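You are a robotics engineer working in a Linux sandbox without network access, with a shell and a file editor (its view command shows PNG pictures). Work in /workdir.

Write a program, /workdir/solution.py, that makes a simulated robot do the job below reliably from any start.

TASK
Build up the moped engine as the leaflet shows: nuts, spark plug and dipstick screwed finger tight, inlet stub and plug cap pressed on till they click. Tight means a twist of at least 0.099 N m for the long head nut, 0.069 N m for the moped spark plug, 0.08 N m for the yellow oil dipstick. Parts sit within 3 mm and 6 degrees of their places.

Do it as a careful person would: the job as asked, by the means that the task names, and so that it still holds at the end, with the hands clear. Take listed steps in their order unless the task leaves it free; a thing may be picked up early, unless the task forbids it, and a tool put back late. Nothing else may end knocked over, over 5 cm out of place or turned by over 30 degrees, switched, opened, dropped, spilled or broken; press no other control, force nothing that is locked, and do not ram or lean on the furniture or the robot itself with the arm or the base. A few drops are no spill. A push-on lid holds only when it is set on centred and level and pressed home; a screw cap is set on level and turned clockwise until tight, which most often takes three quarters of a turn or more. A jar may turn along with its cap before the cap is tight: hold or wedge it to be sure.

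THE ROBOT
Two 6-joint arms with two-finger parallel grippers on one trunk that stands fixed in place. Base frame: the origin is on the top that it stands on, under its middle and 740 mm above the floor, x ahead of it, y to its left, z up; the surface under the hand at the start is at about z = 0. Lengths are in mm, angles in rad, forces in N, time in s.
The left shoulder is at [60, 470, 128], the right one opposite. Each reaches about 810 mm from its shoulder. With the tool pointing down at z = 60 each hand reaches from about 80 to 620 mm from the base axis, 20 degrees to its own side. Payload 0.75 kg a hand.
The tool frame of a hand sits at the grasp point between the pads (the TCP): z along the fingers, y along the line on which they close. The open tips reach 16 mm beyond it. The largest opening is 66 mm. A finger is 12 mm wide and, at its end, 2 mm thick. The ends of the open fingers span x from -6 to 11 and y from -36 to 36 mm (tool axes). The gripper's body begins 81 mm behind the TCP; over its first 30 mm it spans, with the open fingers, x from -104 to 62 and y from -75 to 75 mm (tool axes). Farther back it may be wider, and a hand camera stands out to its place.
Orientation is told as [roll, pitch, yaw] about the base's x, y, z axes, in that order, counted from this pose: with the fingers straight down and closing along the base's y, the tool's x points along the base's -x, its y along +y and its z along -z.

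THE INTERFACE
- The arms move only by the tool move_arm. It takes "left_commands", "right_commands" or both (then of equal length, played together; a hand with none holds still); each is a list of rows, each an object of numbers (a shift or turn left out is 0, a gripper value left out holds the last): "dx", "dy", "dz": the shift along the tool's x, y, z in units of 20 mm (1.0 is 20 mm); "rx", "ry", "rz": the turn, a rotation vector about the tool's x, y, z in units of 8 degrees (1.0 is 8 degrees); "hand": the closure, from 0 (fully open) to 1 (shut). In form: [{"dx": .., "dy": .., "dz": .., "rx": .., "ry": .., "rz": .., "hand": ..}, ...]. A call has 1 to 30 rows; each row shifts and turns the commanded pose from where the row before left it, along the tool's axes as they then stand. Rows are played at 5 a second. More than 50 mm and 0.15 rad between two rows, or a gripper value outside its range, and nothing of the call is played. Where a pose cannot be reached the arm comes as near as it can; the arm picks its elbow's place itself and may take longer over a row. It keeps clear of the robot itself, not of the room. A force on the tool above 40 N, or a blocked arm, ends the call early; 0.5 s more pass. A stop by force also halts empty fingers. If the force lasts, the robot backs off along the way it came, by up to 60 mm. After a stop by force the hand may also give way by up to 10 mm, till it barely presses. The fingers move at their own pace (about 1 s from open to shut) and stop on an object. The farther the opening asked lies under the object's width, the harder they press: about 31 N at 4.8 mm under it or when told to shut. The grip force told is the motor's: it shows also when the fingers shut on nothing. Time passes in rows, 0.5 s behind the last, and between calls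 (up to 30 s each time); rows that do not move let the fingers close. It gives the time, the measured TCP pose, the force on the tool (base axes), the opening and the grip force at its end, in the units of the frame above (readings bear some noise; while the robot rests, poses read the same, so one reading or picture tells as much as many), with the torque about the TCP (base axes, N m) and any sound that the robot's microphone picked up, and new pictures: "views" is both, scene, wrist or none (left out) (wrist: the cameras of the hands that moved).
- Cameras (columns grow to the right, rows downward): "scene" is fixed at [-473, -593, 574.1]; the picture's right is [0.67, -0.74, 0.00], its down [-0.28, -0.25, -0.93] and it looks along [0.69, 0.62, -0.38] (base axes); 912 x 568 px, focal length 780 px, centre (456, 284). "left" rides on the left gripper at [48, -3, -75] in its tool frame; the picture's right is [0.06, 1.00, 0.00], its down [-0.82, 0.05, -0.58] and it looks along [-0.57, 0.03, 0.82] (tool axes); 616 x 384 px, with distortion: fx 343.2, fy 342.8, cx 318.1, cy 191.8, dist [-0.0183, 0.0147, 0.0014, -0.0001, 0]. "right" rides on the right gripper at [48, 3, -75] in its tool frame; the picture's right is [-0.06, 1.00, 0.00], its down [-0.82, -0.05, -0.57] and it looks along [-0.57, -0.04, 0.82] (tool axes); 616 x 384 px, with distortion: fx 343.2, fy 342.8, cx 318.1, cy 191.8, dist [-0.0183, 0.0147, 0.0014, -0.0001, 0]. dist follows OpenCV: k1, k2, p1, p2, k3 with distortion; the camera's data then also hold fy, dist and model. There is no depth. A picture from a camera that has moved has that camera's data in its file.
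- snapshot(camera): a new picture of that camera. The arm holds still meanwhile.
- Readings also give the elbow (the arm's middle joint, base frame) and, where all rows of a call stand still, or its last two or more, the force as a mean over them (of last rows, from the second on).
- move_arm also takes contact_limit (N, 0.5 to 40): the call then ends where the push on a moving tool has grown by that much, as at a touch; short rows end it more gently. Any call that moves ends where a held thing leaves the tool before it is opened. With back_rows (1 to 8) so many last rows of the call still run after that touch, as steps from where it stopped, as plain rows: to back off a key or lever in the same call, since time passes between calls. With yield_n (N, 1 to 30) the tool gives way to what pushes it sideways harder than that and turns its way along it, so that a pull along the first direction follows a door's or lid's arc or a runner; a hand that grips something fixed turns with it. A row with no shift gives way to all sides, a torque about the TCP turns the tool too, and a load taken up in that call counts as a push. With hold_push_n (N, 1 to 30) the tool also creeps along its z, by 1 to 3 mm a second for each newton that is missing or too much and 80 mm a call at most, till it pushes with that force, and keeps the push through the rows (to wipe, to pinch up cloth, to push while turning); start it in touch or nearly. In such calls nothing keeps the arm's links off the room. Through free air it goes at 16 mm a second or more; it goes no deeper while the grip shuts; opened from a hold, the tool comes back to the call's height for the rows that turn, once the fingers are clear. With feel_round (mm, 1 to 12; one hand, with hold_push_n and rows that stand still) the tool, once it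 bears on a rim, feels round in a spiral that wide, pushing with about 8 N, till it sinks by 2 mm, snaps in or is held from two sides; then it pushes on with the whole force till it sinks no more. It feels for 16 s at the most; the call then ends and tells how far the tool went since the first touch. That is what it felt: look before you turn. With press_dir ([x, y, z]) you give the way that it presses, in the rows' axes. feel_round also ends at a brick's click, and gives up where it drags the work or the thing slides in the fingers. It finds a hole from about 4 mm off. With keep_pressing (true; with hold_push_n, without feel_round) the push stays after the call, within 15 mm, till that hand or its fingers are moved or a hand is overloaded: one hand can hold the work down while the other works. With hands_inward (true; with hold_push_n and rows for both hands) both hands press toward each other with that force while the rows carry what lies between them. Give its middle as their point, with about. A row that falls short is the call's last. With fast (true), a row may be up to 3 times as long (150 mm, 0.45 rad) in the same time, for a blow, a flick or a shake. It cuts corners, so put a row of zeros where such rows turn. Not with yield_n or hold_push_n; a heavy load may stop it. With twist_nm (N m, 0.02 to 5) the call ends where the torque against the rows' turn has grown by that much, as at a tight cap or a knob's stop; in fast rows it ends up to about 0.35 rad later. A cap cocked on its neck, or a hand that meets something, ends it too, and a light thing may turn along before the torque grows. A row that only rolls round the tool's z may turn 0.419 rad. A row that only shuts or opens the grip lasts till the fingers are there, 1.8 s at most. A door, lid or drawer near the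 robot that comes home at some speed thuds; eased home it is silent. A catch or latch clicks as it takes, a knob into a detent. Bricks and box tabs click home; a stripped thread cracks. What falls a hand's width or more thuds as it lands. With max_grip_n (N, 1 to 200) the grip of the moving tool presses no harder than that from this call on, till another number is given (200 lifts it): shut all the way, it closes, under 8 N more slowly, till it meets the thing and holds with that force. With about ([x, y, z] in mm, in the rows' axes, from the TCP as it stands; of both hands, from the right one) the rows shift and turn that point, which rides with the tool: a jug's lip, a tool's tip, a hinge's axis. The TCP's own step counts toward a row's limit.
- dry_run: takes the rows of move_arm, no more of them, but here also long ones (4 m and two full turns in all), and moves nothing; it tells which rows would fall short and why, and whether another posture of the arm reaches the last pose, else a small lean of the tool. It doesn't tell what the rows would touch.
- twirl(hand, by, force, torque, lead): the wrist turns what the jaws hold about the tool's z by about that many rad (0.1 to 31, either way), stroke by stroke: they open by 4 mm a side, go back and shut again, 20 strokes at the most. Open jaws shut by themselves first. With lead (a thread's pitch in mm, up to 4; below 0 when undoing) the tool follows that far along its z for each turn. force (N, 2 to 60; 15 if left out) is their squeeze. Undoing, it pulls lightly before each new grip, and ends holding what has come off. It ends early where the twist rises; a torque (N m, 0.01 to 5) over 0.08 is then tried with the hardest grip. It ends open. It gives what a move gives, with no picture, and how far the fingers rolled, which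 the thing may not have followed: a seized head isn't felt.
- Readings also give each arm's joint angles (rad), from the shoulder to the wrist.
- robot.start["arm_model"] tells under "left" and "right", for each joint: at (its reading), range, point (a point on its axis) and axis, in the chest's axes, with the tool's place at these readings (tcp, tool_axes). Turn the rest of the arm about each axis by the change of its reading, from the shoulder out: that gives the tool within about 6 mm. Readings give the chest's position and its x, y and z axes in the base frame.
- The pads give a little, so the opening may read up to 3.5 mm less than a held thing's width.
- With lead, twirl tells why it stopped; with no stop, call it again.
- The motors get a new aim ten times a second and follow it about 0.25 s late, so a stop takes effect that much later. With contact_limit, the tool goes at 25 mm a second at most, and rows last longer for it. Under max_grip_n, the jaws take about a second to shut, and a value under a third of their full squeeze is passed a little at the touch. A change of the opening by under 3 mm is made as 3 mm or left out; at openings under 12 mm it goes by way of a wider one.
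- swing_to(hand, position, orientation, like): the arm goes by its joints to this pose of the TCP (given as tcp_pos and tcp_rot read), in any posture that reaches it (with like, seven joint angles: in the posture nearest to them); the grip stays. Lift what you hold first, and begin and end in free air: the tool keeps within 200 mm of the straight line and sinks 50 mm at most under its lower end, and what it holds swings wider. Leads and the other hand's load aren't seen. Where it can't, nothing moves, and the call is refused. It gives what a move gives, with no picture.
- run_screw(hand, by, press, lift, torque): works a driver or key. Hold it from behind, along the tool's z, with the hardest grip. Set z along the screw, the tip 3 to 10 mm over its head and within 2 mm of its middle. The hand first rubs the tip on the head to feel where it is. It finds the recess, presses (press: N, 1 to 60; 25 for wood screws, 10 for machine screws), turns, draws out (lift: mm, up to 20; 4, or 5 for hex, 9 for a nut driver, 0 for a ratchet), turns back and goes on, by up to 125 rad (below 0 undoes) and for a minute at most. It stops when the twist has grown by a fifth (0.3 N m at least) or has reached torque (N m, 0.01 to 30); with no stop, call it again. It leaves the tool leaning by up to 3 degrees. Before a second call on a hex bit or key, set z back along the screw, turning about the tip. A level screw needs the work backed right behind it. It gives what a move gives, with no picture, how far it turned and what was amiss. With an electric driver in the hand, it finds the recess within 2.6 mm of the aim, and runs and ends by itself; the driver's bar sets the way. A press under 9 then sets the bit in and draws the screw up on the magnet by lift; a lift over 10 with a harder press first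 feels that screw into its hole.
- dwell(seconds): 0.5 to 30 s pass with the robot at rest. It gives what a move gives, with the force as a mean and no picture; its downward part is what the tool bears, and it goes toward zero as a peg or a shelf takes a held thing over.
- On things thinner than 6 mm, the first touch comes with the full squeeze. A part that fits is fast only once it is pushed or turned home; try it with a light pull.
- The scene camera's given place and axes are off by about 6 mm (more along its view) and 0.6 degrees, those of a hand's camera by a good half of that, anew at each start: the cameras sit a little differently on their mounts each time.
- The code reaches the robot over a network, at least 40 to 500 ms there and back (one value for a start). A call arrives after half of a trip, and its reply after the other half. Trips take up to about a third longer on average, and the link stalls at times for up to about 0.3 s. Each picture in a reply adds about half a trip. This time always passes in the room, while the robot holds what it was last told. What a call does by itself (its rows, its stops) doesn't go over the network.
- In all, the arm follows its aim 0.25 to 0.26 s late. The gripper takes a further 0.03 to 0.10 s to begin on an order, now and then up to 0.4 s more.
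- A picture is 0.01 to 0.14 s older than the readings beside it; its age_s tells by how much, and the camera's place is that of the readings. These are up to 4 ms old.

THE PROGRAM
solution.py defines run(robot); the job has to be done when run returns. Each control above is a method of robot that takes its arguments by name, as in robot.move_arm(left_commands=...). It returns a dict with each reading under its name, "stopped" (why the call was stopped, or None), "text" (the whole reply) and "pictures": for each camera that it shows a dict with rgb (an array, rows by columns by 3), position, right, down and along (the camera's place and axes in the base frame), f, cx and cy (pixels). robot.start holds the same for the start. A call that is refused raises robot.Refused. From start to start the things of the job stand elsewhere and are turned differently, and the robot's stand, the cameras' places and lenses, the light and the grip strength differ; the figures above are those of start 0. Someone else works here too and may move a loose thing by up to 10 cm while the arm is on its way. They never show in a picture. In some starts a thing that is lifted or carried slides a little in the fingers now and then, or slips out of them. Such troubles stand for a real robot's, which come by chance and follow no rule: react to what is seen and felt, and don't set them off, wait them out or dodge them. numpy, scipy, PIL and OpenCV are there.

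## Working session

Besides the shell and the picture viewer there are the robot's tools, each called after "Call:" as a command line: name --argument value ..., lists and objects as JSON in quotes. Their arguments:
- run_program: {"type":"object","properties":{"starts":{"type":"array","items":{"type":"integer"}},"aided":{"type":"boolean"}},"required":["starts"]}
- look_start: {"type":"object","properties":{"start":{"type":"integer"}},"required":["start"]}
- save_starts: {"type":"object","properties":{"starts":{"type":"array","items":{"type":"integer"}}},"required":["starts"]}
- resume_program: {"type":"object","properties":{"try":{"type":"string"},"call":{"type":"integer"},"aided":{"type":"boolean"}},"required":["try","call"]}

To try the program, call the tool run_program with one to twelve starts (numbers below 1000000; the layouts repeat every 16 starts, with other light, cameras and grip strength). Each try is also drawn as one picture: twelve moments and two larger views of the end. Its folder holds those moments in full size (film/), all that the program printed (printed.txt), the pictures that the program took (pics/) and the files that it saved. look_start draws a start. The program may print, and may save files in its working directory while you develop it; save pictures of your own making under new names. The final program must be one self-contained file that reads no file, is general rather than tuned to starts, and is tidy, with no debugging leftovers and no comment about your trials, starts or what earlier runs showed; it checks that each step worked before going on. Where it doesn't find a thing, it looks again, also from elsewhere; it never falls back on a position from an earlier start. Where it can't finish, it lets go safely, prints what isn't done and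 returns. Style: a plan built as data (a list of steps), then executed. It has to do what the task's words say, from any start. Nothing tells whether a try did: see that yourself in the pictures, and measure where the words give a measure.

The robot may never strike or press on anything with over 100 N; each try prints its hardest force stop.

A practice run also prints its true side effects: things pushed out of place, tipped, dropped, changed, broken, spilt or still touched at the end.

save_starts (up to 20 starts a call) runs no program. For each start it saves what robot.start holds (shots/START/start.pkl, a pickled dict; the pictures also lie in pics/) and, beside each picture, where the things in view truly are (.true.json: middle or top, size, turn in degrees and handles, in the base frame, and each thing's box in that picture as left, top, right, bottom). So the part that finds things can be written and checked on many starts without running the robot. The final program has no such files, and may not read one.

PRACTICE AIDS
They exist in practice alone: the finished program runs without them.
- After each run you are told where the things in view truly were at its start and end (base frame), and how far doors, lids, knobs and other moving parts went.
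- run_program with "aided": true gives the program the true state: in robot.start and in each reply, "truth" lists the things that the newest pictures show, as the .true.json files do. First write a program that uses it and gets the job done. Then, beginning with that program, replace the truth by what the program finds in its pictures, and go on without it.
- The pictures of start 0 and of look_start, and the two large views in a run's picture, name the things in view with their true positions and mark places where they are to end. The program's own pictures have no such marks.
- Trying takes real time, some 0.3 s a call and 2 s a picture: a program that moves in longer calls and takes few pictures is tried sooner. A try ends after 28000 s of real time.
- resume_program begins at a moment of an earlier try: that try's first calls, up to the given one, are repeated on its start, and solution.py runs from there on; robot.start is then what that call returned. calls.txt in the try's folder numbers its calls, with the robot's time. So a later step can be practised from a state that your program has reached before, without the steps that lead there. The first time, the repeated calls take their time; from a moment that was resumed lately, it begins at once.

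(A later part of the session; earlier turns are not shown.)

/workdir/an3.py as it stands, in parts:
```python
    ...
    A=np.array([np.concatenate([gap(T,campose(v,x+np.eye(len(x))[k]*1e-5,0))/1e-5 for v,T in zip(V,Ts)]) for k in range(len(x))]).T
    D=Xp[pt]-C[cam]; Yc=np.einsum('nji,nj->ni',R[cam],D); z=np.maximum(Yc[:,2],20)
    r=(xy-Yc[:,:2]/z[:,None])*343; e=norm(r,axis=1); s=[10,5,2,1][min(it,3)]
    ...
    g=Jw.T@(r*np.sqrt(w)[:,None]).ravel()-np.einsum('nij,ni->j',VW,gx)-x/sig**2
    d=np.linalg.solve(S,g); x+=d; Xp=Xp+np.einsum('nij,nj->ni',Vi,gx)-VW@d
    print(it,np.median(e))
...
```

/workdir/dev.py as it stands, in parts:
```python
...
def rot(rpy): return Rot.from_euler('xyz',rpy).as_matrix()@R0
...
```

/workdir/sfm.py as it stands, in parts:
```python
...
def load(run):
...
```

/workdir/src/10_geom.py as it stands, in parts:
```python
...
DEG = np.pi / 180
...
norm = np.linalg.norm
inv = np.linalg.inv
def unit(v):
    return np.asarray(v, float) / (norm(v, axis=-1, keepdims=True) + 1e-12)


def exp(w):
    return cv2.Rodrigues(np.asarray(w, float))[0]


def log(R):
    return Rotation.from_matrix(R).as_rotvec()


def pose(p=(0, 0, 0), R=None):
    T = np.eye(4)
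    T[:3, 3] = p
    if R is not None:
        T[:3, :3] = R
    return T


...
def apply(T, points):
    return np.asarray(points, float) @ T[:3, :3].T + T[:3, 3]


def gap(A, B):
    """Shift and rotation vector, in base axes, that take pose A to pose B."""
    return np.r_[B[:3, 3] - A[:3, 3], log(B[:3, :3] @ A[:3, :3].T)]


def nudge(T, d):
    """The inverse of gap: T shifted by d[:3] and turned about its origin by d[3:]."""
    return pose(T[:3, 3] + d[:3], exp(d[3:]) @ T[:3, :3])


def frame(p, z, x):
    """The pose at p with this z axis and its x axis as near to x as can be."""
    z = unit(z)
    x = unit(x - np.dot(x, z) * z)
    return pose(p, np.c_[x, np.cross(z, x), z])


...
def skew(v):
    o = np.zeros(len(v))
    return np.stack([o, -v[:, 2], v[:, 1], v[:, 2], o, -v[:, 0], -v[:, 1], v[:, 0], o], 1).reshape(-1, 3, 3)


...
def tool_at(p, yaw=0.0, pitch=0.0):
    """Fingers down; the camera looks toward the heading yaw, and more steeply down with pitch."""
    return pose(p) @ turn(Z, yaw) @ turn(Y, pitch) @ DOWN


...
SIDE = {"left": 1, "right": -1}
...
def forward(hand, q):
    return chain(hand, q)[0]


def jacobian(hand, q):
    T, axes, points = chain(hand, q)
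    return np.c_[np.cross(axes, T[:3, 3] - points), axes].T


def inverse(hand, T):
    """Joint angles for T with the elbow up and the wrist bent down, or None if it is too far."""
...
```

View /tmp/m.png

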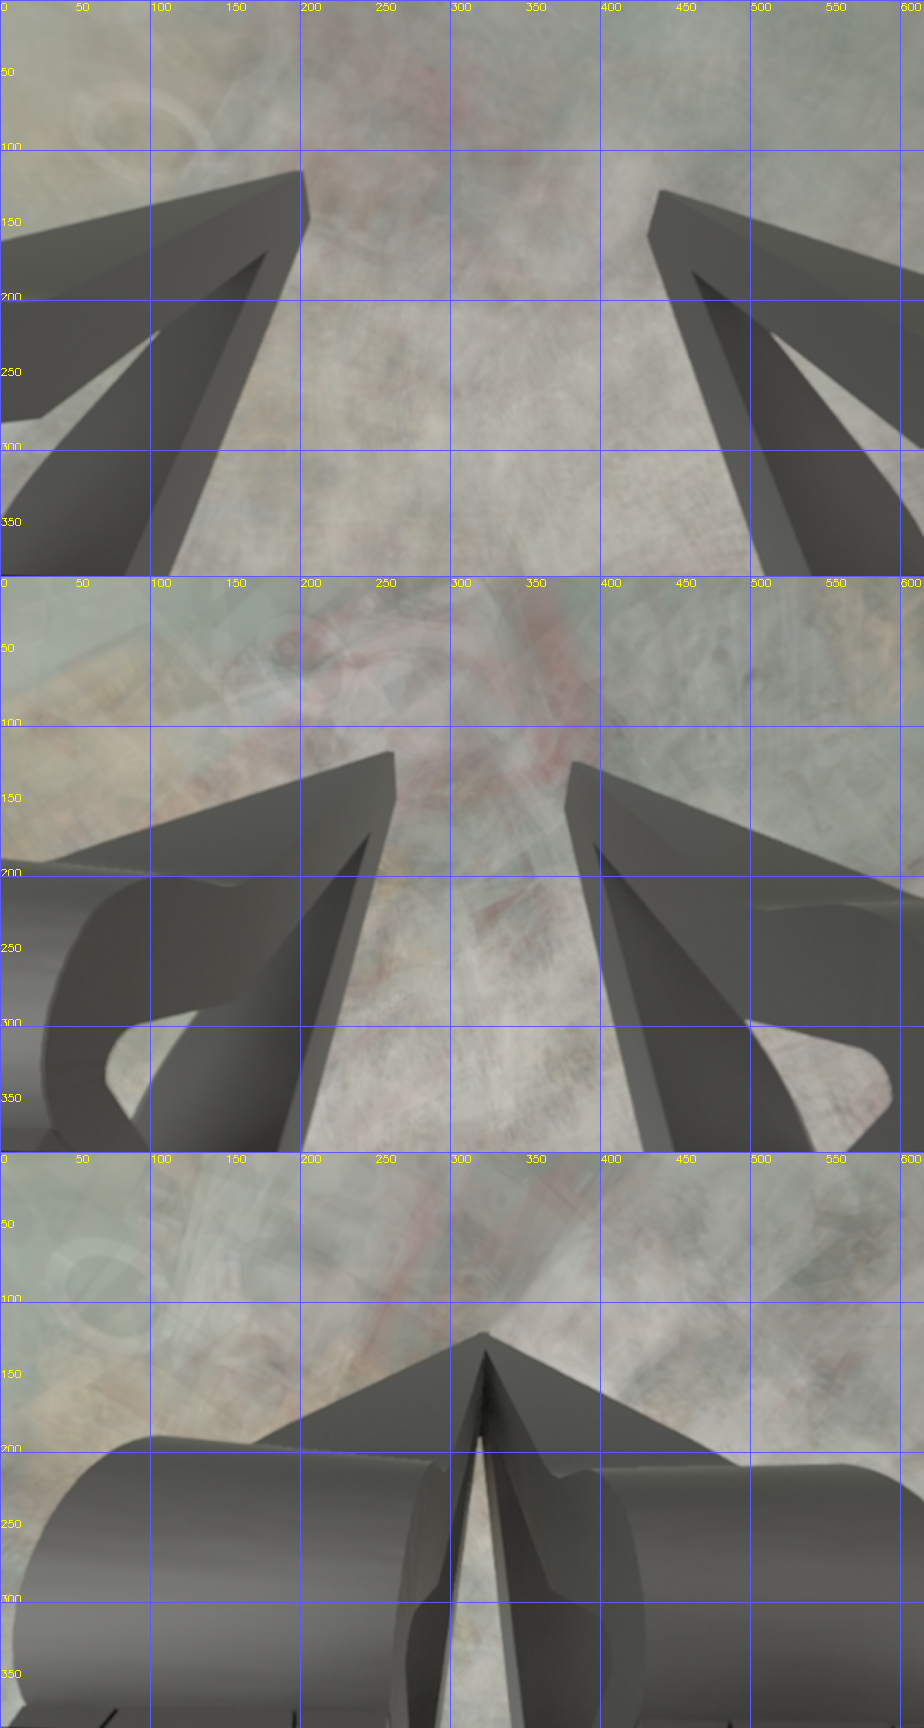

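```bash
cd /workdir; cat > an5.py <<'E'
exec(open('src/10_geom.py').read())
import pickle
np.set_printoptions(suppress=True,linewidth=200,precision=2)
V=pickle.load(open('runs/005_start0/kin.pkl','rb'))[0]
v=[v for v in V if v['h']=='left'][3]
M=nudge(v['Mm'],np.array([-0.83,-0.74,1.56,-0.0049,-0.0056,-0.0002]));K=v['K']
def ray(px,w,s):
    d=M[:3,:3]@inv(K)@[px[0],px[1],1]; o=M[:3,3].copy()
    o[1]=o[1]*s-w/2; d[1]*=s; return o,unit(d)
def point(obs):
    H=np.zeros((3,3));g=np.zeros(3)
    for px,w,s in obs:
        o,d=ray(px,w,s);A=np.eye(3)-np.outer(d,d);H+=A;g+=A@o
    p=np.linalg.solve(H,g); return p,[round(norm(np.cross(p-ray(*o)[0],ray(*o)[1])),2) for o in obs]
def line(obs):
    N=[];c=[]
    for a,b,w,s in obs:
        o,d1=ray(a,w,s);_,d2=ray(b,w,s);n=unit(np.cross(d1,d2));N.append(n);c.append(n@o)
    N=np.array(N);c=np.array(c)
    for z in (16,0,-20,-40,-60):
        xy=np.linalg.lstsq(N[:,:2],c-N[:,2]*z,rcond=None)[0]; print('  z',z,xy,N[:,:2]@xy-c+N[:,2]*z)
print('near tip',point([((202,114),66,-1),((440,127),66,1),((262,117),33,-1),((381,123.5),33,1),((322,120),0,1)]))
print('far tip',point([((206,146),66,-1),((431,157),66,1),((263,148),33,-1),((376,155),33,1)]))
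print('crotch',point([((178,166),66,-1),((461,180),66,1),((246,171),33,-1),((396,178),33,1)]))
print('far inner edge');line([((206,146),(113,384),66,-1),((431,157),(509,384),66,1),((263,148),(200,384),33,-1),((376,155),(429,384),33,1),((318,190),(293,384),0,-1),((321,190),(339,384),0,1)])
print('near outer edge');line([((198,113),(0,161),66,-1),((441,126),(616,182),66,1),((258,116),(30,190),33,-1),((383,123),(616,214),33,1),((320,120),(168,194),0,-1),((325,120),(492,209),0,1)])
print('knuckle',point([((30,190),33,-1),((168,194),0,-1),((492,209),0,1)]))
print('knuckle top');line([((110,189),(280,206),0,-1),((390,211),(560,208),0,1),((0,188),(100,199),33,-1),((560,218),(616,215),33,1)])
print('knuckle inner',point([((367,217),0,1),((295,212),0,-1),((155,206),33,-1),((505,222),33,1)]))
E
python3 an5.py
```

```text
near tip (array([ 8.59, -0.08, 15.65]), [np.float64(0.08), np.float64(0.05), np.float64(0.26), np.float64(0.17), np.float64(0.14)])
far tip (array([-1.76,  0.31, 16.69]), [np.float64(0.16), np.float64(0.09), np.float64(0.19), np.float64(0.23)])
crotch (array([ 1.71,  2.15, -1.06]), [np.float64(0.19), np.float64(0.16), np.float64(0.22), np.float64(0.14)])
far inner edge
  z 16 [ 0.56 -0.79] [ 0.08 -0.27  0.57  0.02 -0.06 -0.35]
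  z 0 [-5.07  0.71] [-0.03 -0.25  0.56  0.13 -0.06 -0.36]
  z -20 [-12.11   2.58] [-0.15 -0.23  0.56  0.26 -0.07 -0.39]
  z -40 [-19.16   4.45] [-0.28 -0.21  0.55  0.4  -0.07 -0.41]
  z -60 [-26.2    6.33] [-0.4  -0.19  0.54  0.54 -0.07 -0.43]
near outer edge
  z 16 [8.73 0.47] [ 0.05 -0.08  0.25 -0.12 -0.06 -0.05]
  z 0 [12.22  6.77] [-0.07 -0.    0.19 -0.03 -0.01 -0.08]
  z -20 [16.57 14.64] [-0.22  0.1   0.12  0.08  0.04 -0.11]
  z -40 [20.93 22.51] [-0.38  0.19  0.04  0.19  0.1  -0.15]
  z -60 [25.28 30.38] [-0.53  0.29 -0.03  0.3   0.16 -0.18]
knuckle (array([ 21.32,  20.57, -38.62]), [np.float64(0.29), np.float64(0.27), np.float64(0.48)])
knuckle top
  z 16 [-15.2  122.01] [-0.44  0.5   1.23  0.27]
  z 0 [-4.6  91.47] [-0.33  0.4   0.96  0.21]
  z -20 [ 8.66 53.3 ] [-0.2   0.28  0.62  0.13]
  z -40 [21.92 15.12] [-0.07  0.15  0.28  0.06]
  z -60 [ 35.18 -23.05] [ 0.06  0.02 -0.06 -0.02]
knuckle inner (array([ 21.02,   4.6 , -40.64]), [np.float64(0.88), np.float64(0.47), np.float64(0.57), np.float64(0.15)])
```

```bash
cd /workdir
cat > an6.py <<'E'
exec(open('src/10_geom.py').read())
import pickle
from dev import rot
from scipy.optimize import least_squares
np.set_printoptions(suppress=True,linewidth=200,precision=1)
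L=pickle.load(open('runs/005_start0/log.pkl','rb'))
off={'left':np.array([0.015,-0.0016,0.0073,-0.0397,-0.0072,-0.0186]),'right':np.array([-0.0108,-0.0022,0.0064,0.027,0.0022,0.0113])}
for h in SIDE:
  for k in (0,1):
    T=lambda r:forward(h,inverse(h,pose(r[h+'_tcp_pos'],rot(r[h+'_tcp_rot'])))+k*off[h])
    A=np.eye(4); data=[]
    for name,kw,r,c in L[1:]:
        if h+'_commands' not in kw: continue
        for w in kw[h+'_commands']:
            A=A@pose([20*w.get(a,0) for a in('dx','dy','dz')],exp([8*DEG*w.get(a,0) for a in('rx','ry','rz')]))
        if 'views' in kw: data.append((A,T(r)))
    T0=T(L[0][2])
    f=lambda x:np.array([gap(nudge(T0,x)@A,B)*[1,1,1,1000,1000,1000] for A,B in data])
    s=least_squares(lambda x:f(x).ravel(),np.zeros(6)); r=f(s.x)
    print(h,k,s.x*[1,1,1,1000,1000,1000],r.mean(0),r.std(0))
    if k==0: print(r[::4])
E
python3 an6.py
```

```text
left 0 [-0.4  1.  -1.7 -1.6  1.7 -0.8] [-0. -0.  0. -0.  0. -0.] [ 2.2  2.1  3.4 10.3  7.   4.5]
[[ -0.1  -1.5   1.7  -9.    3.4   0.2]
 [ -5.2   2.7   0.7  -2.5   4.6  -0.2]
 [  0.8   1.7   0.8   2.7   2.1  -2.4]
 [  1.6   3.9  -3.1   6.3  16.6   5.4]
 [  3.4   1.3   2.8  -0.2   2.7   9.9]
 [ -2.2  -3.1   5.5 -13.4 -11.1   0.7]
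 [  1.    3.6   1.5   3.9   0.2   6.7]
 [  0.2  -0.2  -1.2 -11.2   3.9   0.7]
 [  2.9  -3.3  -2.8   7.2  -1.3   9.5]
 [  0.9   1.8   1.6   2.7  -3.   -2.5]
 [ -2.    3.6  -3.6  -6.1  12.3   4.3]
 [  1.6   2.    1.7  -0.9  -6.   -4.1]
 [ -1.1  -3.1   6.6 -19.4  -9.8   1.1]
 [ -0.8   1.2   0.7  -1.1  -8.2  -5. ]
 [  4.6  -1.6  -4.4   6.1   2.4   2.1]
 [ -0.3   2.8  -0.1   5.3  -8.9  -1.2]
 [ -2.   -0.8   1.9  -6.3  -1.   -2.6]
 [  3.   -3.2  -9.2  23.9   9.8  -0.8]]
left 1 [ 2.1  0.7  0.9 -7.5 -3.5  2.2] [-0.   0.   0.  -0.5  0.2  0.4] [ 3.5  2.5  5.8 17.9  8.7  6.9]
right 0 [-0.9 -1.6  0.1  5.6  4.4  0.3] [-0.  -0.   0.   0.  -0.   0.1] [ 2.2  2.   3.1  7.9 10.1  3.4]
[[  1.9  -0.7  -0.6  -8.6  -7.6  -1.5]
 [ -0.5   3.7   0.    3.6  -7.5   3.9]
 [ -0.6   3.3   3.1   3.8   4.7   1.9]
 [ -0.8   2.9  -8.6 -23.8  -2.4  -0.4]
 [ -0.8  -2.8   1.    4.8  -2.5  -1.7]
 [  4.5  -0.9   5.1   1.9  -9.2   5.5]
 [  3.4  -1.8   0.6  -8.8  -7.5   4.5]
 [ -3.8  -1.7   0.4   8.7  10.9  -4.6]
 [ -2.6   2.9   0.6   8.2  11.5   4.5]
 [  0.1  -0.3  -0.2  -5.6   0.9   3.6]
 [ -1.8  -0.2  -3.5  -8.1   9.   -0.5]]
right 1 [ 3.2 -1.6  2.7 16.5  2.1 -8.4] [-0.   0.   0.   0.4  0.3 -0.3] [ 3.   2.7  5.3 15.7 10.1  6.2]
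```

```bash
cd /workdir; cat > src/20_view.py <<'E'


# ---------------------------------------------------------------- pictures

def finger_parts(width):
    """Corner points of both fingers' blades and knuckles in the tool frame."""
    blade = [(-2, 0, 16.3), (8.8, 0, 16.3), (-2, 1.5, 16.3), (8.8, 1.5, 16.3),
             (-19, 3.5, -40), (21, 3.5, -40), (-19, 23, -40), (21, 23, -40)]
    knuckle = [(x, y, z) for x, z in ((-19, -39), (22.5, -39), (27, -47), (27, -66), (-29, -66)) for y in (3.5, 46)]
    return [(np.array(part) + (0, width / 2, 0)) * (1, s, 1) for s in (1, -1) for part in (blade, knuckle)]


class View:
    """A picture of a hand's camera, freed of distortion, with the arm's state when it was taken."""

    def __init__(self, arm, picture):
        self.arm, self.q, self.width = arm, arm.q.copy(), arm.width
        self.K = np.array([[picture["f"], 0, picture["cx"]], [0, picture["fy"], picture["cy"]], [0, 0, 1]])
        self.f = picture["f"]
        self.rgb = cv2.undistort(picture["rgb"], self.K, np.asarray(picture["dist"], float))
        self.size = np.array(self.rgb.shape[1::-1])
        self.lab = cv2.cvtColor(self.rgb.astype(np.float32) / 255, cv2.COLOR_RGB2Lab)
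        smooth = cv2.GaussianBlur(self.lab, (0, 0), 0.6) * np.float32([1, 1.6, 1.6])
        self.gx, self.gy = (cv2.Scharr(smooth, cv2.CV_32F, *d, scale=1 / 32) for d in ((1, 0), (0, 1)))
        self.place()

    def place(self):
        """Works out where the camera was, and which pixels the fingers leave free."""
        self.tool = forward(self.arm.hand, self.q + self.arm.offsets)
        self.T = self.tool @ self.arm.mount
        self.eye = self.T[:3, 3]
        free = np.zeros(self.rgb.shape[:2], np.uint8)
        free[3:-3, 3:-3] = 1
        for part in finger_parts(self.width):
            outline = cv2.convexHull(self.project(apply(self.tool, part)).round().astype(np.int32))
            cv2.fillConvexPoly(free, outline, 0)
        self.free = cv2.erode(free, np.ones((7, 7), np.uint8))

    def project(self, points):
        p = (np.asarray(points, float) - self.eye) @ self.T[:3, :3] @ self.K.T
        return p[..., :2] / np.maximum(p[..., 2:], 5.0)

    def depth(self, points):
        return (np.asarray(points, float) - self.eye) @ self.T[:3, 2]

    def rays(self, uv):
        uv = np.asarray(uv, float)
        return unit(np.concatenate([uv, np.ones_like(uv[..., :1])], -1) @ inv(self.K).T @ self.T[:3, :3].T)

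    def on_level(self, uv, z):
        d = self.rays(uv)
        return self.eye + d * (z - self.eye[2]) / np.minimum(d[..., 2:], -1e-3)

    def sample(self, image, uv):
        uv = np.asarray(uv, np.float32)
        flat = uv.reshape(-1, 1, 2)
        pieces = [cv2.remap(image, flat[i:i + 30000], None, cv2.INTER_LINEAR) for i in range(0, len(flat), 30000)]
        return np.concatenate(pieces or [np.zeros(0)]).reshape(uv.shape[:-1] + image.shape[2:])

    def shows(self, points):
        return (self.sample(self.free, self.project(points)) > 0) & (self.depth(points) > 20)
E
cat > src/30_arm.py <<'E'


# -------------------------------------------------------------------- arms

class Trouble(Exception):
    """Something did not work out; the step at hand may be tried again."""


def read_pose(reply, hand):
    R = Rotation.from_euler("xyz", reply[hand + "_tcp_rot"]).as_matrix()
    return pose(reply[hand + "_tcp_pos"], R) @ DOWN


def camera_pose(picture):
    return frame(picture["position"], picture["along"], np.asarray(picture["right"]))


def joints_near(hand, T, q):
    """Joint angles for T that lie next to q."""
    q = q.copy()
    for _ in range(5):
        J, error = jacobian(hand, q), gap(forward(hand, q), T)
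        J[3:] *= 200
        error[3:] *= 200
        q += np.linalg.solve(J.T @ J + 4 * np.eye(6), J.T @ error)
    return q


class Arm:
    """One arm. All poses given to it are true ones; it allows for joint offsets and friction."""

    def __init__(self, robot, hand, team):
        self.robot, self.hand, self.team = robot, hand, team
        self.offsets = np.zeros(6)
        self.read(robot.start)
        self.aim = read_pose(robot.start, hand)
        self.told_mount = inv(self.aim) @ camera_pose(robot.start["pictures"][hand])
        self.mount = self.told_mount
        self.mount_count = 1
        self.friction = np.array([7.5, 11, 10, 7, 5, 3]) * 1e-3
        self.sag = np.zeros(6)
        self.closure = 0.0
        self.view = None

    def read(self, reply):
        q = np.array(reply[self.hand + "_joint angles"])[[0, 1, 3, 4, 5, 6]]
        q[[0, 3, 5]] *= -SIDE[self.hand]
        self.q = joints_near(self.hand, read_pose(reply, self.hand), q)
        self.width = reply[self.hand + "_gripper_width"]
        self.grip_force = reply[self.hand + "_gripper_force"]
        self.wrench = np.r_[reply[self.hand + "_ft_force"], reply[self.hand + "_wrist_torque"]]

    @property
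    def tool(self):
        return forward(self.hand, self.q + self.offsets)

    def call(self, name, **arguments):
        reply = getattr(self.robot, name)(**arguments)
        for arm in self.team.values():
            arm.read(reply)
        picture = reply.get("pictures", {}).get(self.hand)
        if picture is not None:
            self.q = joints_near(self.hand, camera_pose(picture) @ inv(self.told_mount), self.q)
            self.view = View(self, picture)
        return reply

    def look(self):
        self.call("snapshot", camera=self.hand)
        return self.view

    def play(self, aims, look=False, **options):
        """Runs through joint aims, one a row."""
        rows = []
        for q in aims:
            T = forward(self.hand, q)
            step = inv(self.aim) @ T
            values = np.r_[step[:3, 3] / 20, log(step[:3, :3]) / (8 * DEG), self.closure]
            rows.append(dict(zip(("dx", "dy", "dz", "rx", "ry", "rz", "hand"), map(float, values))))
            self.aim = T
        for i in range(0, len(rows), 30):
            views = "wrist" if look and i + 30 >= len(rows) else "none"
            reply = self.call("move_arm", **{self.hand + "_commands": rows[i:i + 30]}, views=views, **options)
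        return reply

    def joints(self, T):
        q = inverse(self.hand, T)
        if q is None:
            raise Trouble("out of reach")
        return q - self.offsets

    def line(self, A, B, step=30.0, angle=0.12):
        """Poses from A to B: the tool goes straight and turns as the joints would turn it."""
        qa, qb = self.joints(A), self.joints(B)
        n = int(max(1, np.ceil(norm(B[:3, 3] - A[:3, 3]) / step), np.ceil(np.abs(qb - qa).max() / angle),
                    np.ceil(norm(gap(A, B)[3:]) / angle)))
        return [pose(A[:3, 3] + (B[:3, 3] - A[:3, 3]) * t,
                     forward(self.hand, qa + (qb - qa) * t + self.offsets)[:3, :3]) for t in np.arange(1, n + 1) / n]

    def follow(self, path, look=False, rest=1):
        aims, q, way = [], self.q, np.zeros(6)
        for T in path:
            goal = self.joints(T)
            way = np.clip((goal - q) / 0.001, -1, 1)
            aims.append(goal + self.sag + way * self.friction)
            q = goal
        self.play(aims + aims[-1:] * rest, look)
        return aims[-1], q, way
E
cat > src/40_calib.py <<'E'


# ------------------------------------------------------------- calibration

def matched_points(views):
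    """Points that several views show: for each sighting its view, its point and its direction."""
    sift = cv2.SIFT_create(1200, contrastThreshold=0.015, enable_precise_upscale=True)
    spots, marks = [], []
    for view in views:
        keys, d = sift.detectAndCompute(cv2.cvtColor(view.rgb, cv2.COLOR_RGB2GRAY), view.free)
        spots.append((np.array([k.pt for k in keys]) - view.K[:2, 2]) / np.diag(view.K)[:2])
        marks.append(np.sqrt(d / d.sum(1, keepdims=True)))
    first = np.cumsum([0] + [len(s) for s in spots])
    links = []
    for i in range(len(views)):
        for j in range(i):
            likeness = marks[i] @ marks[j].T
            a, b = np.arange(len(likeness)), likeness.argmax(1)
            second, best = np.partition(likeness, -2, axis=1)[:, -2:].T
            good = (1 - best < 0.68 * (1 - second)) & (likeness.argmax(0)[b] == a)
            a, b = a[good], b[good]
            if len(a) < 15:
                continue
            agree = cv2.findEssentialMat(spots[i][a], spots[j][b], np.eye(3), cv2.USAC_MAGSAC, 0.999, 1 / views[i].f)[1]
            if agree is not None and agree.sum() >= 15:
                links.append(np.c_[first[i] + a, first[j] + b][agree.ravel() > 0])
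    a, b = np.concatenate(links).T
    label = connected_components(coo_matrix((np.ones(len(a)), (a, b)), shape=(first[-1],) * 2), directed=False)[1]
    seen_in = np.repeat(np.arange(len(views)), np.diff(first))
    _, pair, count = np.unique(label * len(views) + seen_in, return_inverse=True, return_counts=True)
    keep = count[pair] == 1
    keep &= np.bincount(label[keep], minlength=len(label))[label] >= 2
    return seen_in[keep], np.unique(label[keep], return_inverse=True)[1], np.concatenate(spots)[keep]


def calibrate(arms, views):
    """Finds each arm's joint offsets and its camera's true seat, so that all views agree."""
    seen_in, point, spot = matched_points(views)
    n, f = point.max() + 1, views[0].f
    spread = np.tile([0.04] * 6 + [2.5] * 3 + [0.005] * 3, 2)
    slot = {hand: slice(12 * i, 12 * i + 12) for i, hand in enumerate(arms)}
    x = np.zeros(24)

    def camera(view, x):
        own = x[slot[view.arm.hand]]
        return forward(view.arm.hand, view.q + own[:6]) @ nudge(view.arm.told_mount, own[6:])

    def per_point(values):
        total = np.zeros((n,) + values.shape[1:])
        np.add.at(total, point, values)
        return total

    for round_, scale in enumerate((25, 15, 8, 4, 2, 1.2, 0.8, 0.6, 0.6, 0.6, 0.6, 0.6)):
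        T = np.array([camera(view, x) for view in views])
        A = np.array([[gap(t, camera(view, x + d)) / 1e-5 for d in np.eye(24) * 1e-5] for view, t in zip(views, T)])
        eye, R = T[seen_in, :3, 3], T[seen_in, :3, :3]
        if round_ < 5:
            ray = unit(np.einsum("nij,nj->ni", R, np.c_[spot, np.ones(len(spot))]))
            across = np.eye(3) * 1.0001 - ray[:, :, None] * ray[:, None, :]
            points = np.linalg.solve(per_point(across), per_point(across @ (eye + 400 * ray)[:, :, None]))[:, :, 0]
        arm_to_point = points[point] - eye
        local = np.einsum("nji,nj->ni", R, arm_to_point)
        z = np.maximum(local[:, 2:], 20)
        error = f * (spot - local[:, :2] / z)
        root = np.sqrt((local[:, 2] > 60) / (1 + (norm(error, axis=1) / scale) ** 2)) / max(0.4, scale / 2)
        J = np.concatenate([np.broadcast_to(np.eye(2), (len(z), 2, 2)), -(local[:, :2] / z)[:, :, None]], 2)
        Jp = (J * (f * root[:, None] / z)[:, :, None]) @ R.transpose(0, 2, 1)
        Jx = np.concatenate([-Jp, Jp @ skew(arm_to_point)], 2) @ A.transpose(0, 2, 1)[seen_in]
        r = (error * root[:, None])[:, :, None]
        Jpt, flat = Jp.transpose(0, 2, 1), Jx.reshape(-1, 24)
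        V, W, g = inv(per_point(Jpt @ Jp) + 1e-5 * np.eye(3)), per_point(Jpt @ Jx), per_point(Jpt @ r)
        VW = (V @ W).reshape(-1, 24)
        S = flat.T @ flat - W.reshape(-1, 24).T @ VW + np.diag(spread ** -2.0)
        step = np.linalg.solve(S, flat.T @ r.ravel() - VW.T @ g.ravel() - x / spread ** 2)
        x += step
        points += (V @ g)[:, :, 0] - (VW @ step).reshape(n, 3)
    for hand, arm in arms.items():
        arm.offsets, arm.mount = x[slot[hand]][:6], nudge(arm.told_mount, x[slot[hand]][6:])
    for view in views:
        view.place()
    fits = norm(error, axis=1) < 1
    return {hand: sum(fits[seen_in == i].sum() for i, v in enumerate(views) if v.arm.hand == hand) for hand in arms}
E
cat > build.py <<'E'
import sys,glob
src=''.join(open(f).read() for f in sorted(glob.glob('/workdir/src/*.py')))
open('/workdir/lib.py','w').write(src)
if len(sys.argv)>1 and sys.argv[1]!='final':
    open('/workdir/solution.py','w').write(src+open('/workdir/rec.py').read()+open(sys.argv[1]).read())
elif len(sys.argv)>1: open('/workdir/solution.py','w').write(src)
E
cat > rec.py <<'E'


# ---- development only
import pickle, time, traceback
np.set_printoptions(suppress=True,linewidth=200,precision=2)
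class Rec:
    def __init__(s,robot):
        s.r=robot; s.start=robot.start; s.Refused=robot.Refused; s.log=[('start',{},dict(robot.start))]; s.last=robot.start
    def __getattr__(s,name):
        def f(**kw):
            r=getattr(s.r,name)(**kw); s.log.append((name,kw,r)); s.last=r; return r
        return f
    def save(s): pickle.dump(s.log,open('log.pkl','wb'))
E
mkdir -p exp; cat > exp/e1.py <<'E'
SURVEY={'left':[(250,480,260,0,20),(330,350,280,-40,-15),(250,300,270,0,20),(130,200,260,0,25),(250,130,280,0,20),(380,160,280,0,25),(250,100,290,20,-20),(300,200,280,50,-5),(350,250,270,-80,0)],
 'right':[(250,-330,250,0,20),(420,-300,230,0,20),(330,-250,260,50,-15),(360,-130,270,0,20),(250,-120,270,0,20),(130,-170,260,0,25),(250,-100,290,10,-20),(300,-200,260,90,0),(330,-200,260,-50,-5)]}
def run(robot):
    R=Rec(robot)
    try: main(R)
    finally: R.save()
def main(robot):
    arms={}
    for h in SIDE: arms[h]=Arm(robot,h,arms)
    views=[]
    for h,a in arms.items():
        T=tool_at((280,400*SIDE[h],290))
        r=a.call('swing_to',hand=h,position=T[:3,3].tolist(),orientation=[0,0,0]); a.aim=T
        print(r['clock'],r['stopped'],gap(T,a.tool)*[1,1,1,1e3,1e3,1e3]); 
    print(r['text'])
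    for h,a in arms.items():
        for x,y,z,yaw,pit in SURVEY[h]:
            aim,q,way=a.follow(a.line(a.tool,tool_at((x,y,z),yaw*DEG,pit*DEG)),look=True,rest=2); views.append(a.view)
            print(h,robot.last['clock'],'err',(a.q-q)*1000,way)
        a.follow(a.line(a.tool,tool_at((280,400*SIDE[h],290))))
    t=time.time(); print(calibrate(arms,views),time.time()-t)
    for h,a in arms.items(): print(h,a.offsets*1000,gap(a.told_mount,a.mount)*[1,1,1,1e3,1e3,1e3])
    a=arms['left']; rng=np.random.default_rng(0)
    for P in ((290,130,260),(150,330,100)):
        for k in range(8):
            T=nudge(tool_at(P),rng.normal(size=6)*[3,3,3,.01,.01,.01])
            for i in range(3):
                aim,q,way=a.follow(a.line(a.tool,T),rest=1)
                print(k,i,robot.last['clock'],'err',gap(T,a.tool)[:3],'dq',(a.q-q)*1000,'lag',(aim-a.q)*1000,way)
        a.follow(a.line(a.tool,tool_at((150,330,260))))
E
python3 build.py exp/e1.py
```

```text
(no output)
```

Call:
run_program --starts '[0]'

```text
start 0: the program crashed; ended at 17 s after 7 calls; force stops 0; side effects: none; picture: runs/006_start0/film.png
truly, at the start (base frame, mm): green base gasket middle [313.0, 459.0, 25.0], turned -90.0 degrees; cylinder barrel middle [176.0, 232.0, 35.0], turned 179.0 degrees; copper head gasket middle [423.0, 459.0, 25.0], turned -90.0 degrees; cylinder head middle [344.0, 324.0, 18.0], turned -95.0 degrees; thick head washer middle [210.0, -96.0, 22.0], turned -91.0 degrees; thick head washer middle [210.0, -136.0, 22.0], turned -91.0 degrees; thick head washer middle [209.0, -176.0, 22.0], turned -91.0 degrees; thick head washer middle [208.0, -216.0, 22.0], turned -91.0 degrees; reed valve block middle [401.0, 47.0, 23.0], turned -178.0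 degrees; long head nut middle [306.0, -243.0, 19.0], turned 69.0 degrees; long head nut middle [353.0, -60.0, 7.0], turned 41.0 degrees; long head nut middle [251.0, -60.0, 12.0], turned 89.0 degrees; long head nut middle [98.0, -100.0, 7.0], turned 29.0 degrees; black inlet stub middle [269.0, -316.0, 21.0], turned 55.0 degrees; yellow oil dipstick middle [473.0, -250.0, 14.0], turned -34.0 degrees; moped spark plug middle [365.0, -186.0, 64.0], turned -91.0 degrees
truly, at the end (base frame, mm): green base gasket middle [313.0, 459.0, 25.0], turned -90.0 degrees; cylinder barrel middle [176.0, 232.0, 35.0], turned 179.0 degrees; copper head gasket middle [423.0, 459.0, 25.0], turned -90.0 degrees; cylinder head middle [344.0, 324.0, 18.0], turned -95.0 degrees; thick head washer middle [210.0, -96.0, 22.0], turned -91.0 degrees; thick head washer middle [210.0, -136.0, 22.0], turned -91.0 degrees; thick head washer middle [209.0, -176.0, 22.0], turned -91.0 degrees; thick head washer middle [208.0, -216.0, 22.0], turned -91.0 degrees; reed valve block middle [401.0, 47.0, 23.0], turned -178.0 degrees; long head nut middle [306.0, -243.0, 19.0], turned 69.0 degrees; long head nut middle [353.0, -60.0, 7.0], turned 41.0 degrees; long head nut middle [251.0, -60.0, 12.0], turned 89.0 degrees; long head nut middle [98.0, -100.0, 7.0], turned 29.0 degrees; black inlet stub middle [269.0, -316.0, 21.0], turned 55.0 degrees; yellow oil dipstick middle [473.0, -250.0, 14.0], turned -34.0 degrees; moped spark plug middle [365.0, -186.0, 64.0], turned -91.0 degrees
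1.7 None [ 1.1  -1.7  -2.8   2.   14.   -0.01]
3.9 None [ 1.7   2.3  -3.3  -5.   14.    0.03]
clock: 3.9
left_tcp_pos: [280.8, 398.4, 286.7]
left_tcp_rot: [0.004, 0.014, 0.0]
left_ft_force: [1.4, -0.9, 1.2]
left_wrist_torque: [-0.01, -0.01, 0.06]
left_gripper_width: 66.0
left_gripper_force: 0.1
left_joint angles: [0.311, -0.391, 0.0, 1.766, 0.002, 1.782, 0.311]
left_elbow: [4.0, 488.1, 428.0]
right_tcp_pos: [281.7, -397.7, 286.7]
right_tcp_rot: [-0.005, 0.014, 0.0]
right_ft_force: [1.3, 1.1, 1.3]
right_wrist_torque: [-0.02, 0.04, -0.02]
right_gripper_width: 66.0
right_gripper_force: 0.1
right_joint angles: [0.316, -0.387, 0.0, 1.763, -0.002, 1.782, 0.314]
right_elbow: [4.9, -488.0, 427.9]
chest position: [0.1, 0.1, 127.9]
chest axes: [[1.0, 0.0, 0.0], [0.0, 1.0, 0.0], [0.0, 0.0, 1.0]]
left 5.8 err [ 4.49  8.93 10.42  5.45  2.95  1.19] [1. 1. 1. 1. 1. 1.]
left 8.9 err [-0.78 14.29  1.25  0.62 -0.38 -2.66] [-1.    1.   -0.63 -1.   -1.    1.  ]
left 12.1 err [-2.12 11.64  8.57 -2.37  0.6   1.03] [-1.  1. -1. -1.  1. -1.]
left 14.7 err [-5.07  1.76 17.93 -2.83 -5.99 -1.84] [-1.  1. -1. -1. -1. -1.]
left 17.2 err [ 0.31  7.14 21.79  6.59 -4.77 -4.48] [ 1.  1. -1.  1.  1.  1.]
Traceback (most recent call last):
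  File "solution.py", line 414, in run
    try: main(R)
         ~~~~^^^
  File "solution.py", line 427, in main
    aim,q,way=a.follow(a.line(a.tool,tool_at((x,y,z),yaw*DEG,pit*DEG)),look=True,rest=2); views.append(a.view)
                       ~~~~~~^^^^^^^^^^^^^^^^^^^^^^^^^^^^^^^^^^^^^^^^^
  File "solution.py", line 300, in line
    qa, qb = self.joints(A), self.joints(B)
                             ~~~~~~~~~~~^^^
  File "solution.py", line 295, in joints
    raise Trouble("out of reach")
<run_path>.Trouble: out of reach
```

```bash
cd /workdir; sed -i 's/(380,160,280,0,25)/(350,150,270,-35,8)/; s/(360,-130,270,0,20)/(350,-140,260,25,10)/' exp/e1.py; python3 build.py exp/e1.py; python3 - <<'E'
exec(open('solution.py').read())
for h in SURVEY:
    for x,y,z,yaw,pit in SURVEY[h]: print(h,x,y,z,inverse(h,tool_at((x,y,z),yaw*DEG,pit*DEG)))
E
```

```text
left 250 480 260 [ 0.04 -0.33  1.85  0.01  1.98  0.04]
left 330 350 280 [-0.36 -0.36  1.79 -0.09  1.47  0.34]
left 250 300 270 [-0.58 -0.16  1.65 -0.2   1.94 -0.63]
left 130 200 260 [-1.05 -0.16  1.71 -0.39  1.81 -1.1 ]
left 250 130 280 [-0.92  0.26  1.09 -0.3   1.99 -1.02]
left 350 150 270 [-0.82  0.4   0.88 -0.03  2.   -0.22]
left 250 100 290 [-1.26  0.21  1.13  0.36  1.8  -1.53]
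left 300 200 280 [-0.89  0.03  1.36  0.09  1.76 -1.75]
left 350 250 270 [-0.65  0.03  1.4   0.    1.72  0.75]
right 250 -330 250 [ 0.5  -0.22  1.77  0.17  1.89  0.53]
right 420 -300 230 [0.38 0.36 1.1  0.14 2.   0.41]
right 330 -250 260 [ 0.65 -0.2   1.71  0.06  1.38 -0.23]
right 350 -140 260 [0.82 0.45 0.84 0.07 2.02 0.41]
right 250 -120 270 [0.93 0.28 1.09 0.3  1.96 1.02]
right 130 -170 260 [ 1.1  -0.07  1.61  0.4   1.79  1.15]
right 250 -100 290 [ 1.24  0.08  1.3  -0.3   1.58  1.04]
right 300 -200 260 [ 0.84  0.01  1.45  0.    1.68 -0.73]
right 330 -200 260 [ 0.83  0.09  1.36 -0.09  1.71  1.69]
```

Call:
run_program --starts '[0]'

```text
start 0: the program crashed; ended at 35 s after 13 calls; force stops 0; side effects: none; picture: runs/007_start0/film.png
truly, at the start (base frame, mm): green base gasket middle [313.0, 459.0, 25.0], turned -90.0 degrees; cylinder barrel middle [176.0, 232.0, 35.0], turned 179.0 degrees; copper head gasket middle [423.0, 459.0, 25.0], turned -90.0 degrees; cylinder head middle [344.0, 324.0, 18.0], turned -95.0 degrees; thick head washer middle [210.0, -96.0, 22.0], turned -91.0 degrees; thick head washer middle [210.0, -136.0, 22.0], turned -91.0 degrees; thick head washer middle [209.0, -176.0, 22.0], turned -91.0 degrees; thick head washer middle [208.0, -216.0, 22.0], turned -91.0 degrees; reed valve block middle [401.0, 47.0, 23.0], turned -178.0 degrees; long head nut middle [306.0, -243.0, 19.0], turned 69.0 degrees; long head nut middle [353.0, -60.0, 7.0], turned 41.0 degrees; long head nut middle [251.0, -60.0, 12.0], turned 89.0 degrees; long head nut middle [98.0, -100.0, 7.0], turned 29.0 degrees; black inlet stub middle [269.0, -316.0, 21.0], turned 55.0 degrees; yellow oil dipstick middle [473.0, -250.0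, 14.0], turned -34.0 degrees; moped spark plug middle [365.0, -186.0, 64.0], turned -91.0 degrees
truly, at the end (base frame, mm): green base gasket middle [313.0, 459.0, 25.0], turned -90.0 degrees; cylinder barrel middle [176.0, 232.0, 35.0], turned 179.0 degrees; copper head gasket middle [423.0, 459.0, 25.0], turned -90.0 degrees; cylinder head middle [344.0, 324.0, 18.0], turned -95.0 degrees; thick head washer middle [210.0, -96.0, 22.0], turned -91.0 degrees; thick head washer middle [210.0, -136.0, 22.0], turned -91.0 degrees; thick head washer middle [209.0, -176.0, 22.0], turned -91.0 degrees; thick head washer middle [208.0, -216.0, 22.0], turned -91.0 degrees; reed valve block middle [401.0, 47.0, 23.0], turned -178.0 degrees; long head nut middle [306.0, -243.0, 19.0], turned 69.0 degrees; long head nut middle [353.0, -60.0, 7.0], turned 41.0 degrees; long head nut middle [251.0, -60.0, 12.0], turned 89.0 degrees; long head nut middle [98.0, -100.0, 7.0], turned 29.0 degrees; black inlet stub middle [269.0, -316.0, 21.0], turned 55.0 degrees; yellow oil dipstick middle [473.0, -250.0, 14.0], turned -34.0 degrees; moped spark plug middle [365.0, -186.0, 64.0], turned -91.0 degrees
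es: [0.311, -0.391, 0.0, 1.766, 0.002, 1.782, 0.311]
left_elbow: [4.0, 488.1, 428.0]
right_tcp_pos: [281.7, -397.7, 286.7]
right_tcp_rot: [-0.005, 0.014, 0.0]
right_ft_force: [1.3, 1.1, 1.3]
right_wrist_torque: [-0.02, 0.04, -0.02]
right_gripper_width: 66.0
right_gripper_force: 0.1
right_joint angles: [0.316, -0.387, 0.0, 1.763, -0.002, 1.782, 0.314]
right_elbow: [4.9, -488.0, 427.9]
chest position: [0.1, 0.1, 127.9]
chest axes: [[1.0, 0.0, 0.0], [0.0, 1.0, 0.0], [0.0, 0.0, 1.0]]
left 5.8 err [ 4.49  8.93 10.42  5.45  2.95  1.19] [1. 1. 1. 1. 1. 1.]
left 8.9 err [-0.78 14.29  1.25  0.62 -0.38 -2.66] [-1.    1.   -0.63 -1.   -1.    1.  ]
left 12.1 err [-2.12 11.64  8.57 -2.37  0.6   1.03] [-1.  1. -1. -1.  1. -1.]
left 14.6 err [-7.53 -1.64 20.52 -2.68 -6.66 -2.57] [-1.  1. -1. -1. -1. -1.]
left 17.2 err [-0.31  9.   20.34  5.46 -1.1  -5.34] [ 1.  1. -1.  1.  1.  1.]
left 19.9 err [ 3.22 16.93  7.94  5.84  3.62 -0.88] [ 1.  1. -1.  1.  1.  1.]
left 23.5 err [-4.81 19.55  6.3   3.32  0.09  6.04] [-1. -1.  1.  1. -1. -1.]
left 25.9 err [ 0.88 10.93 13.6  -3.11 -1.69  2.04] [ 1. -1.  1. -1. -1. -1.]
left 31.4 err [-1.62  9.71 15.04 -6.08 -6.31 -7.89] [ 1.    0.23  0.04 -1.   -1.    1.  ]
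Traceback (most recent call last):
  File "solution.py", line 414, in run
    try: main(R)
         ~~~~^^^
  File "solution.py", line 427, in main
    aim,q,way=a.follow(a.line(a.tool,tool_at((x,y,z),yaw*DEG,pit*DEG)),look=True,rest=2); views.append(a.view)
              ~~~~~~~~^^^^^^^^^^^^^^^^^^^^^^^^^^^^^^^^^^^^^^^^^^^^^^^^^^^^^^^^^^^^^^^^^^
  File "solution.py", line 313, in follow
    self.play(aims + aims[-1:] * rest, look)
    ~~~~~~~~~^^^^^^^^^^^^^^^^^^^^^^^^^^^^^^^
  File "solution.py", line 289, in play
    reply = self.call("move_arm", **{self.hand + "_commands": rows[i:i + 30]}, views=views, **options)
  File "solution.py", line 265, in call
    reply = getattr(self.robot, name)(**arguments)
  File "solution.py", line 407, in f
    r=getattr(s.r,name)(**kw); s.log.append((name,kw,r)); s.last=r; return r
Refused: row 1 steps farther than a row can; nothing moved
```

```bash
cd /workdir; sed -n 23,110p runs/007_start0/printed.txt
```

```text
left 8.9 err [-0.78 14.29  1.25  0.62 -0.38 -2.66] [-1.    1.   -0.63 -1.   -1.    1.  ]
left 12.1 err [-2.12 11.64  8.57 -2.37  0.6   1.03] [-1.  1. -1. -1.  1. -1.]
left 14.6 err [-7.53 -1.64 20.52 -2.68 -6.66 -2.57] [-1.  1. -1. -1. -1. -1.]
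left 17.2 err [-0.31  9.   20.34  5.46 -1.1  -5.34] [ 1.  1. -1.  1.  1.  1.]
left 19.9 err [ 3.22 16.93  7.94  5.84  3.62 -0.88] [ 1.  1. -1.  1.  1.  1.]
left 23.5 err [-4.81 19.55  6.3   3.32  0.09  6.04] [-1. -1.  1.  1. -1. -1.]
left 25.9 err [ 0.88 10.93 13.6  -3.11 -1.69  2.04] [ 1. -1.  1. -1. -1. -1.]
left 31.4 err [-1.62  9.71 15.04 -6.08 -6.31 -7.89] [ 1.    0.23  0.04 -1.   -1.    1.  ]
Traceback (most recent call last):
  File "solution.py", line 414, in run
    try: main(R)
         ~~~~^^^
  File "solution.py", line 427, in main
    aim,q,way=a.follow(a.line(a.tool,tool_at((x,y,z),yaw*DEG,pit*DEG)),look=True,rest=2); views.append(a.view)
              ~~~~~~~~^^^^^^^^^^^^^^^^^^^^^^^^^^^^^^^^^^^^^^^^^^^^^^^^^^^^^^^^^^^^^^^^^^
  File "solution.py", line 313, in follow
    self.play(aims + aims[-1:] * rest, look)
    ~~~~~~~~~^^^^^^^^^^^^^^^^^^^^^^^^^^^^^^^
  File "solution.py", line 289, in play
    reply = self.call("move_arm", **{self.hand + "_commands": rows[i:i + 30]}, views=views, **options)
  File "solution.py", line 265, in call
    reply = getattr(self.robot, name)(**arguments)
  File "solution.py", line 407, in f
    r=getattr(s.r,name)(**kw); s.log.append((name,kw,r)); s.last=r; return r
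Refused: row 1 steps farther than a row can; nothing moved
```

```bash
cd /workdir; python3 - <<'E'
s=open('src/30_arm.py').read()
s=s.replace('''            T = forward(self.hand, q)
            step = inv(self.aim) @ T
            values = np.r_[step[:3, 3] / 20, log(step[:3, :3]) / (8 * DEG), self.closure]
            rows.append(dict(zip(("dx", "dy", "dz", "rx", "ry", "rz", "hand"), map(float, values))))
            self.aim = T
''','''            start, way = self.aim, gap(self.aim, forward(self.hand, q))
            n = int(max(norm(way[:3]) / 48, norm(way[3:]) / 0.148)) + 1
            for t in np.arange(1, n + 1) / n:
                T = nudge(start, way * t)
                step = inv(self.aim) @ T
                values = np.r_[step[:3, 3] / 20, log(step[:3, :3]) / (8 * DEG), self.closure]
                rows.append(dict(zip(("dx", "dy", "dz", "rx", "ry", "rz", "hand"), map(float, values))))
                self.aim = T
''')
s=s.replace("self.sag = np.zeros(6)","self.sag = np.array([0, -9, -11, 0, 0, 0]) * 1e-3")
open('src/30_arm.py','w').write(s)
s=open('exp/e1.py').read()
s=s.replace("print(r['text'])","")
s=s.replace("        a.follow(a.line(a.tool,tool_at((150,330,260))))","        a.follow(a.line(a.tool,tool_at((200,360,260))))")
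s=s.replace("(150,330,100)","(240,360,120)")
s=s.replace("*1000,way)\n        a.follow(a.line(a.tool,tool_at((200","*1000,way)\n                a.sag+=0.4*(q-a.q); a.friction+=0.15*way*(q-a.q)\n        print(a.sag*1000,a.friction*1000)\n        a.follow(a.line(a.tool,tool_at((200")
s=s.replace("def main(robot):","def main(robot):\n    np.set_printoptions(precision=1)")
open('exp/e1.py','w').write(s)
E
python3 build.py exp/e1.py
```

```text
(no output)
```

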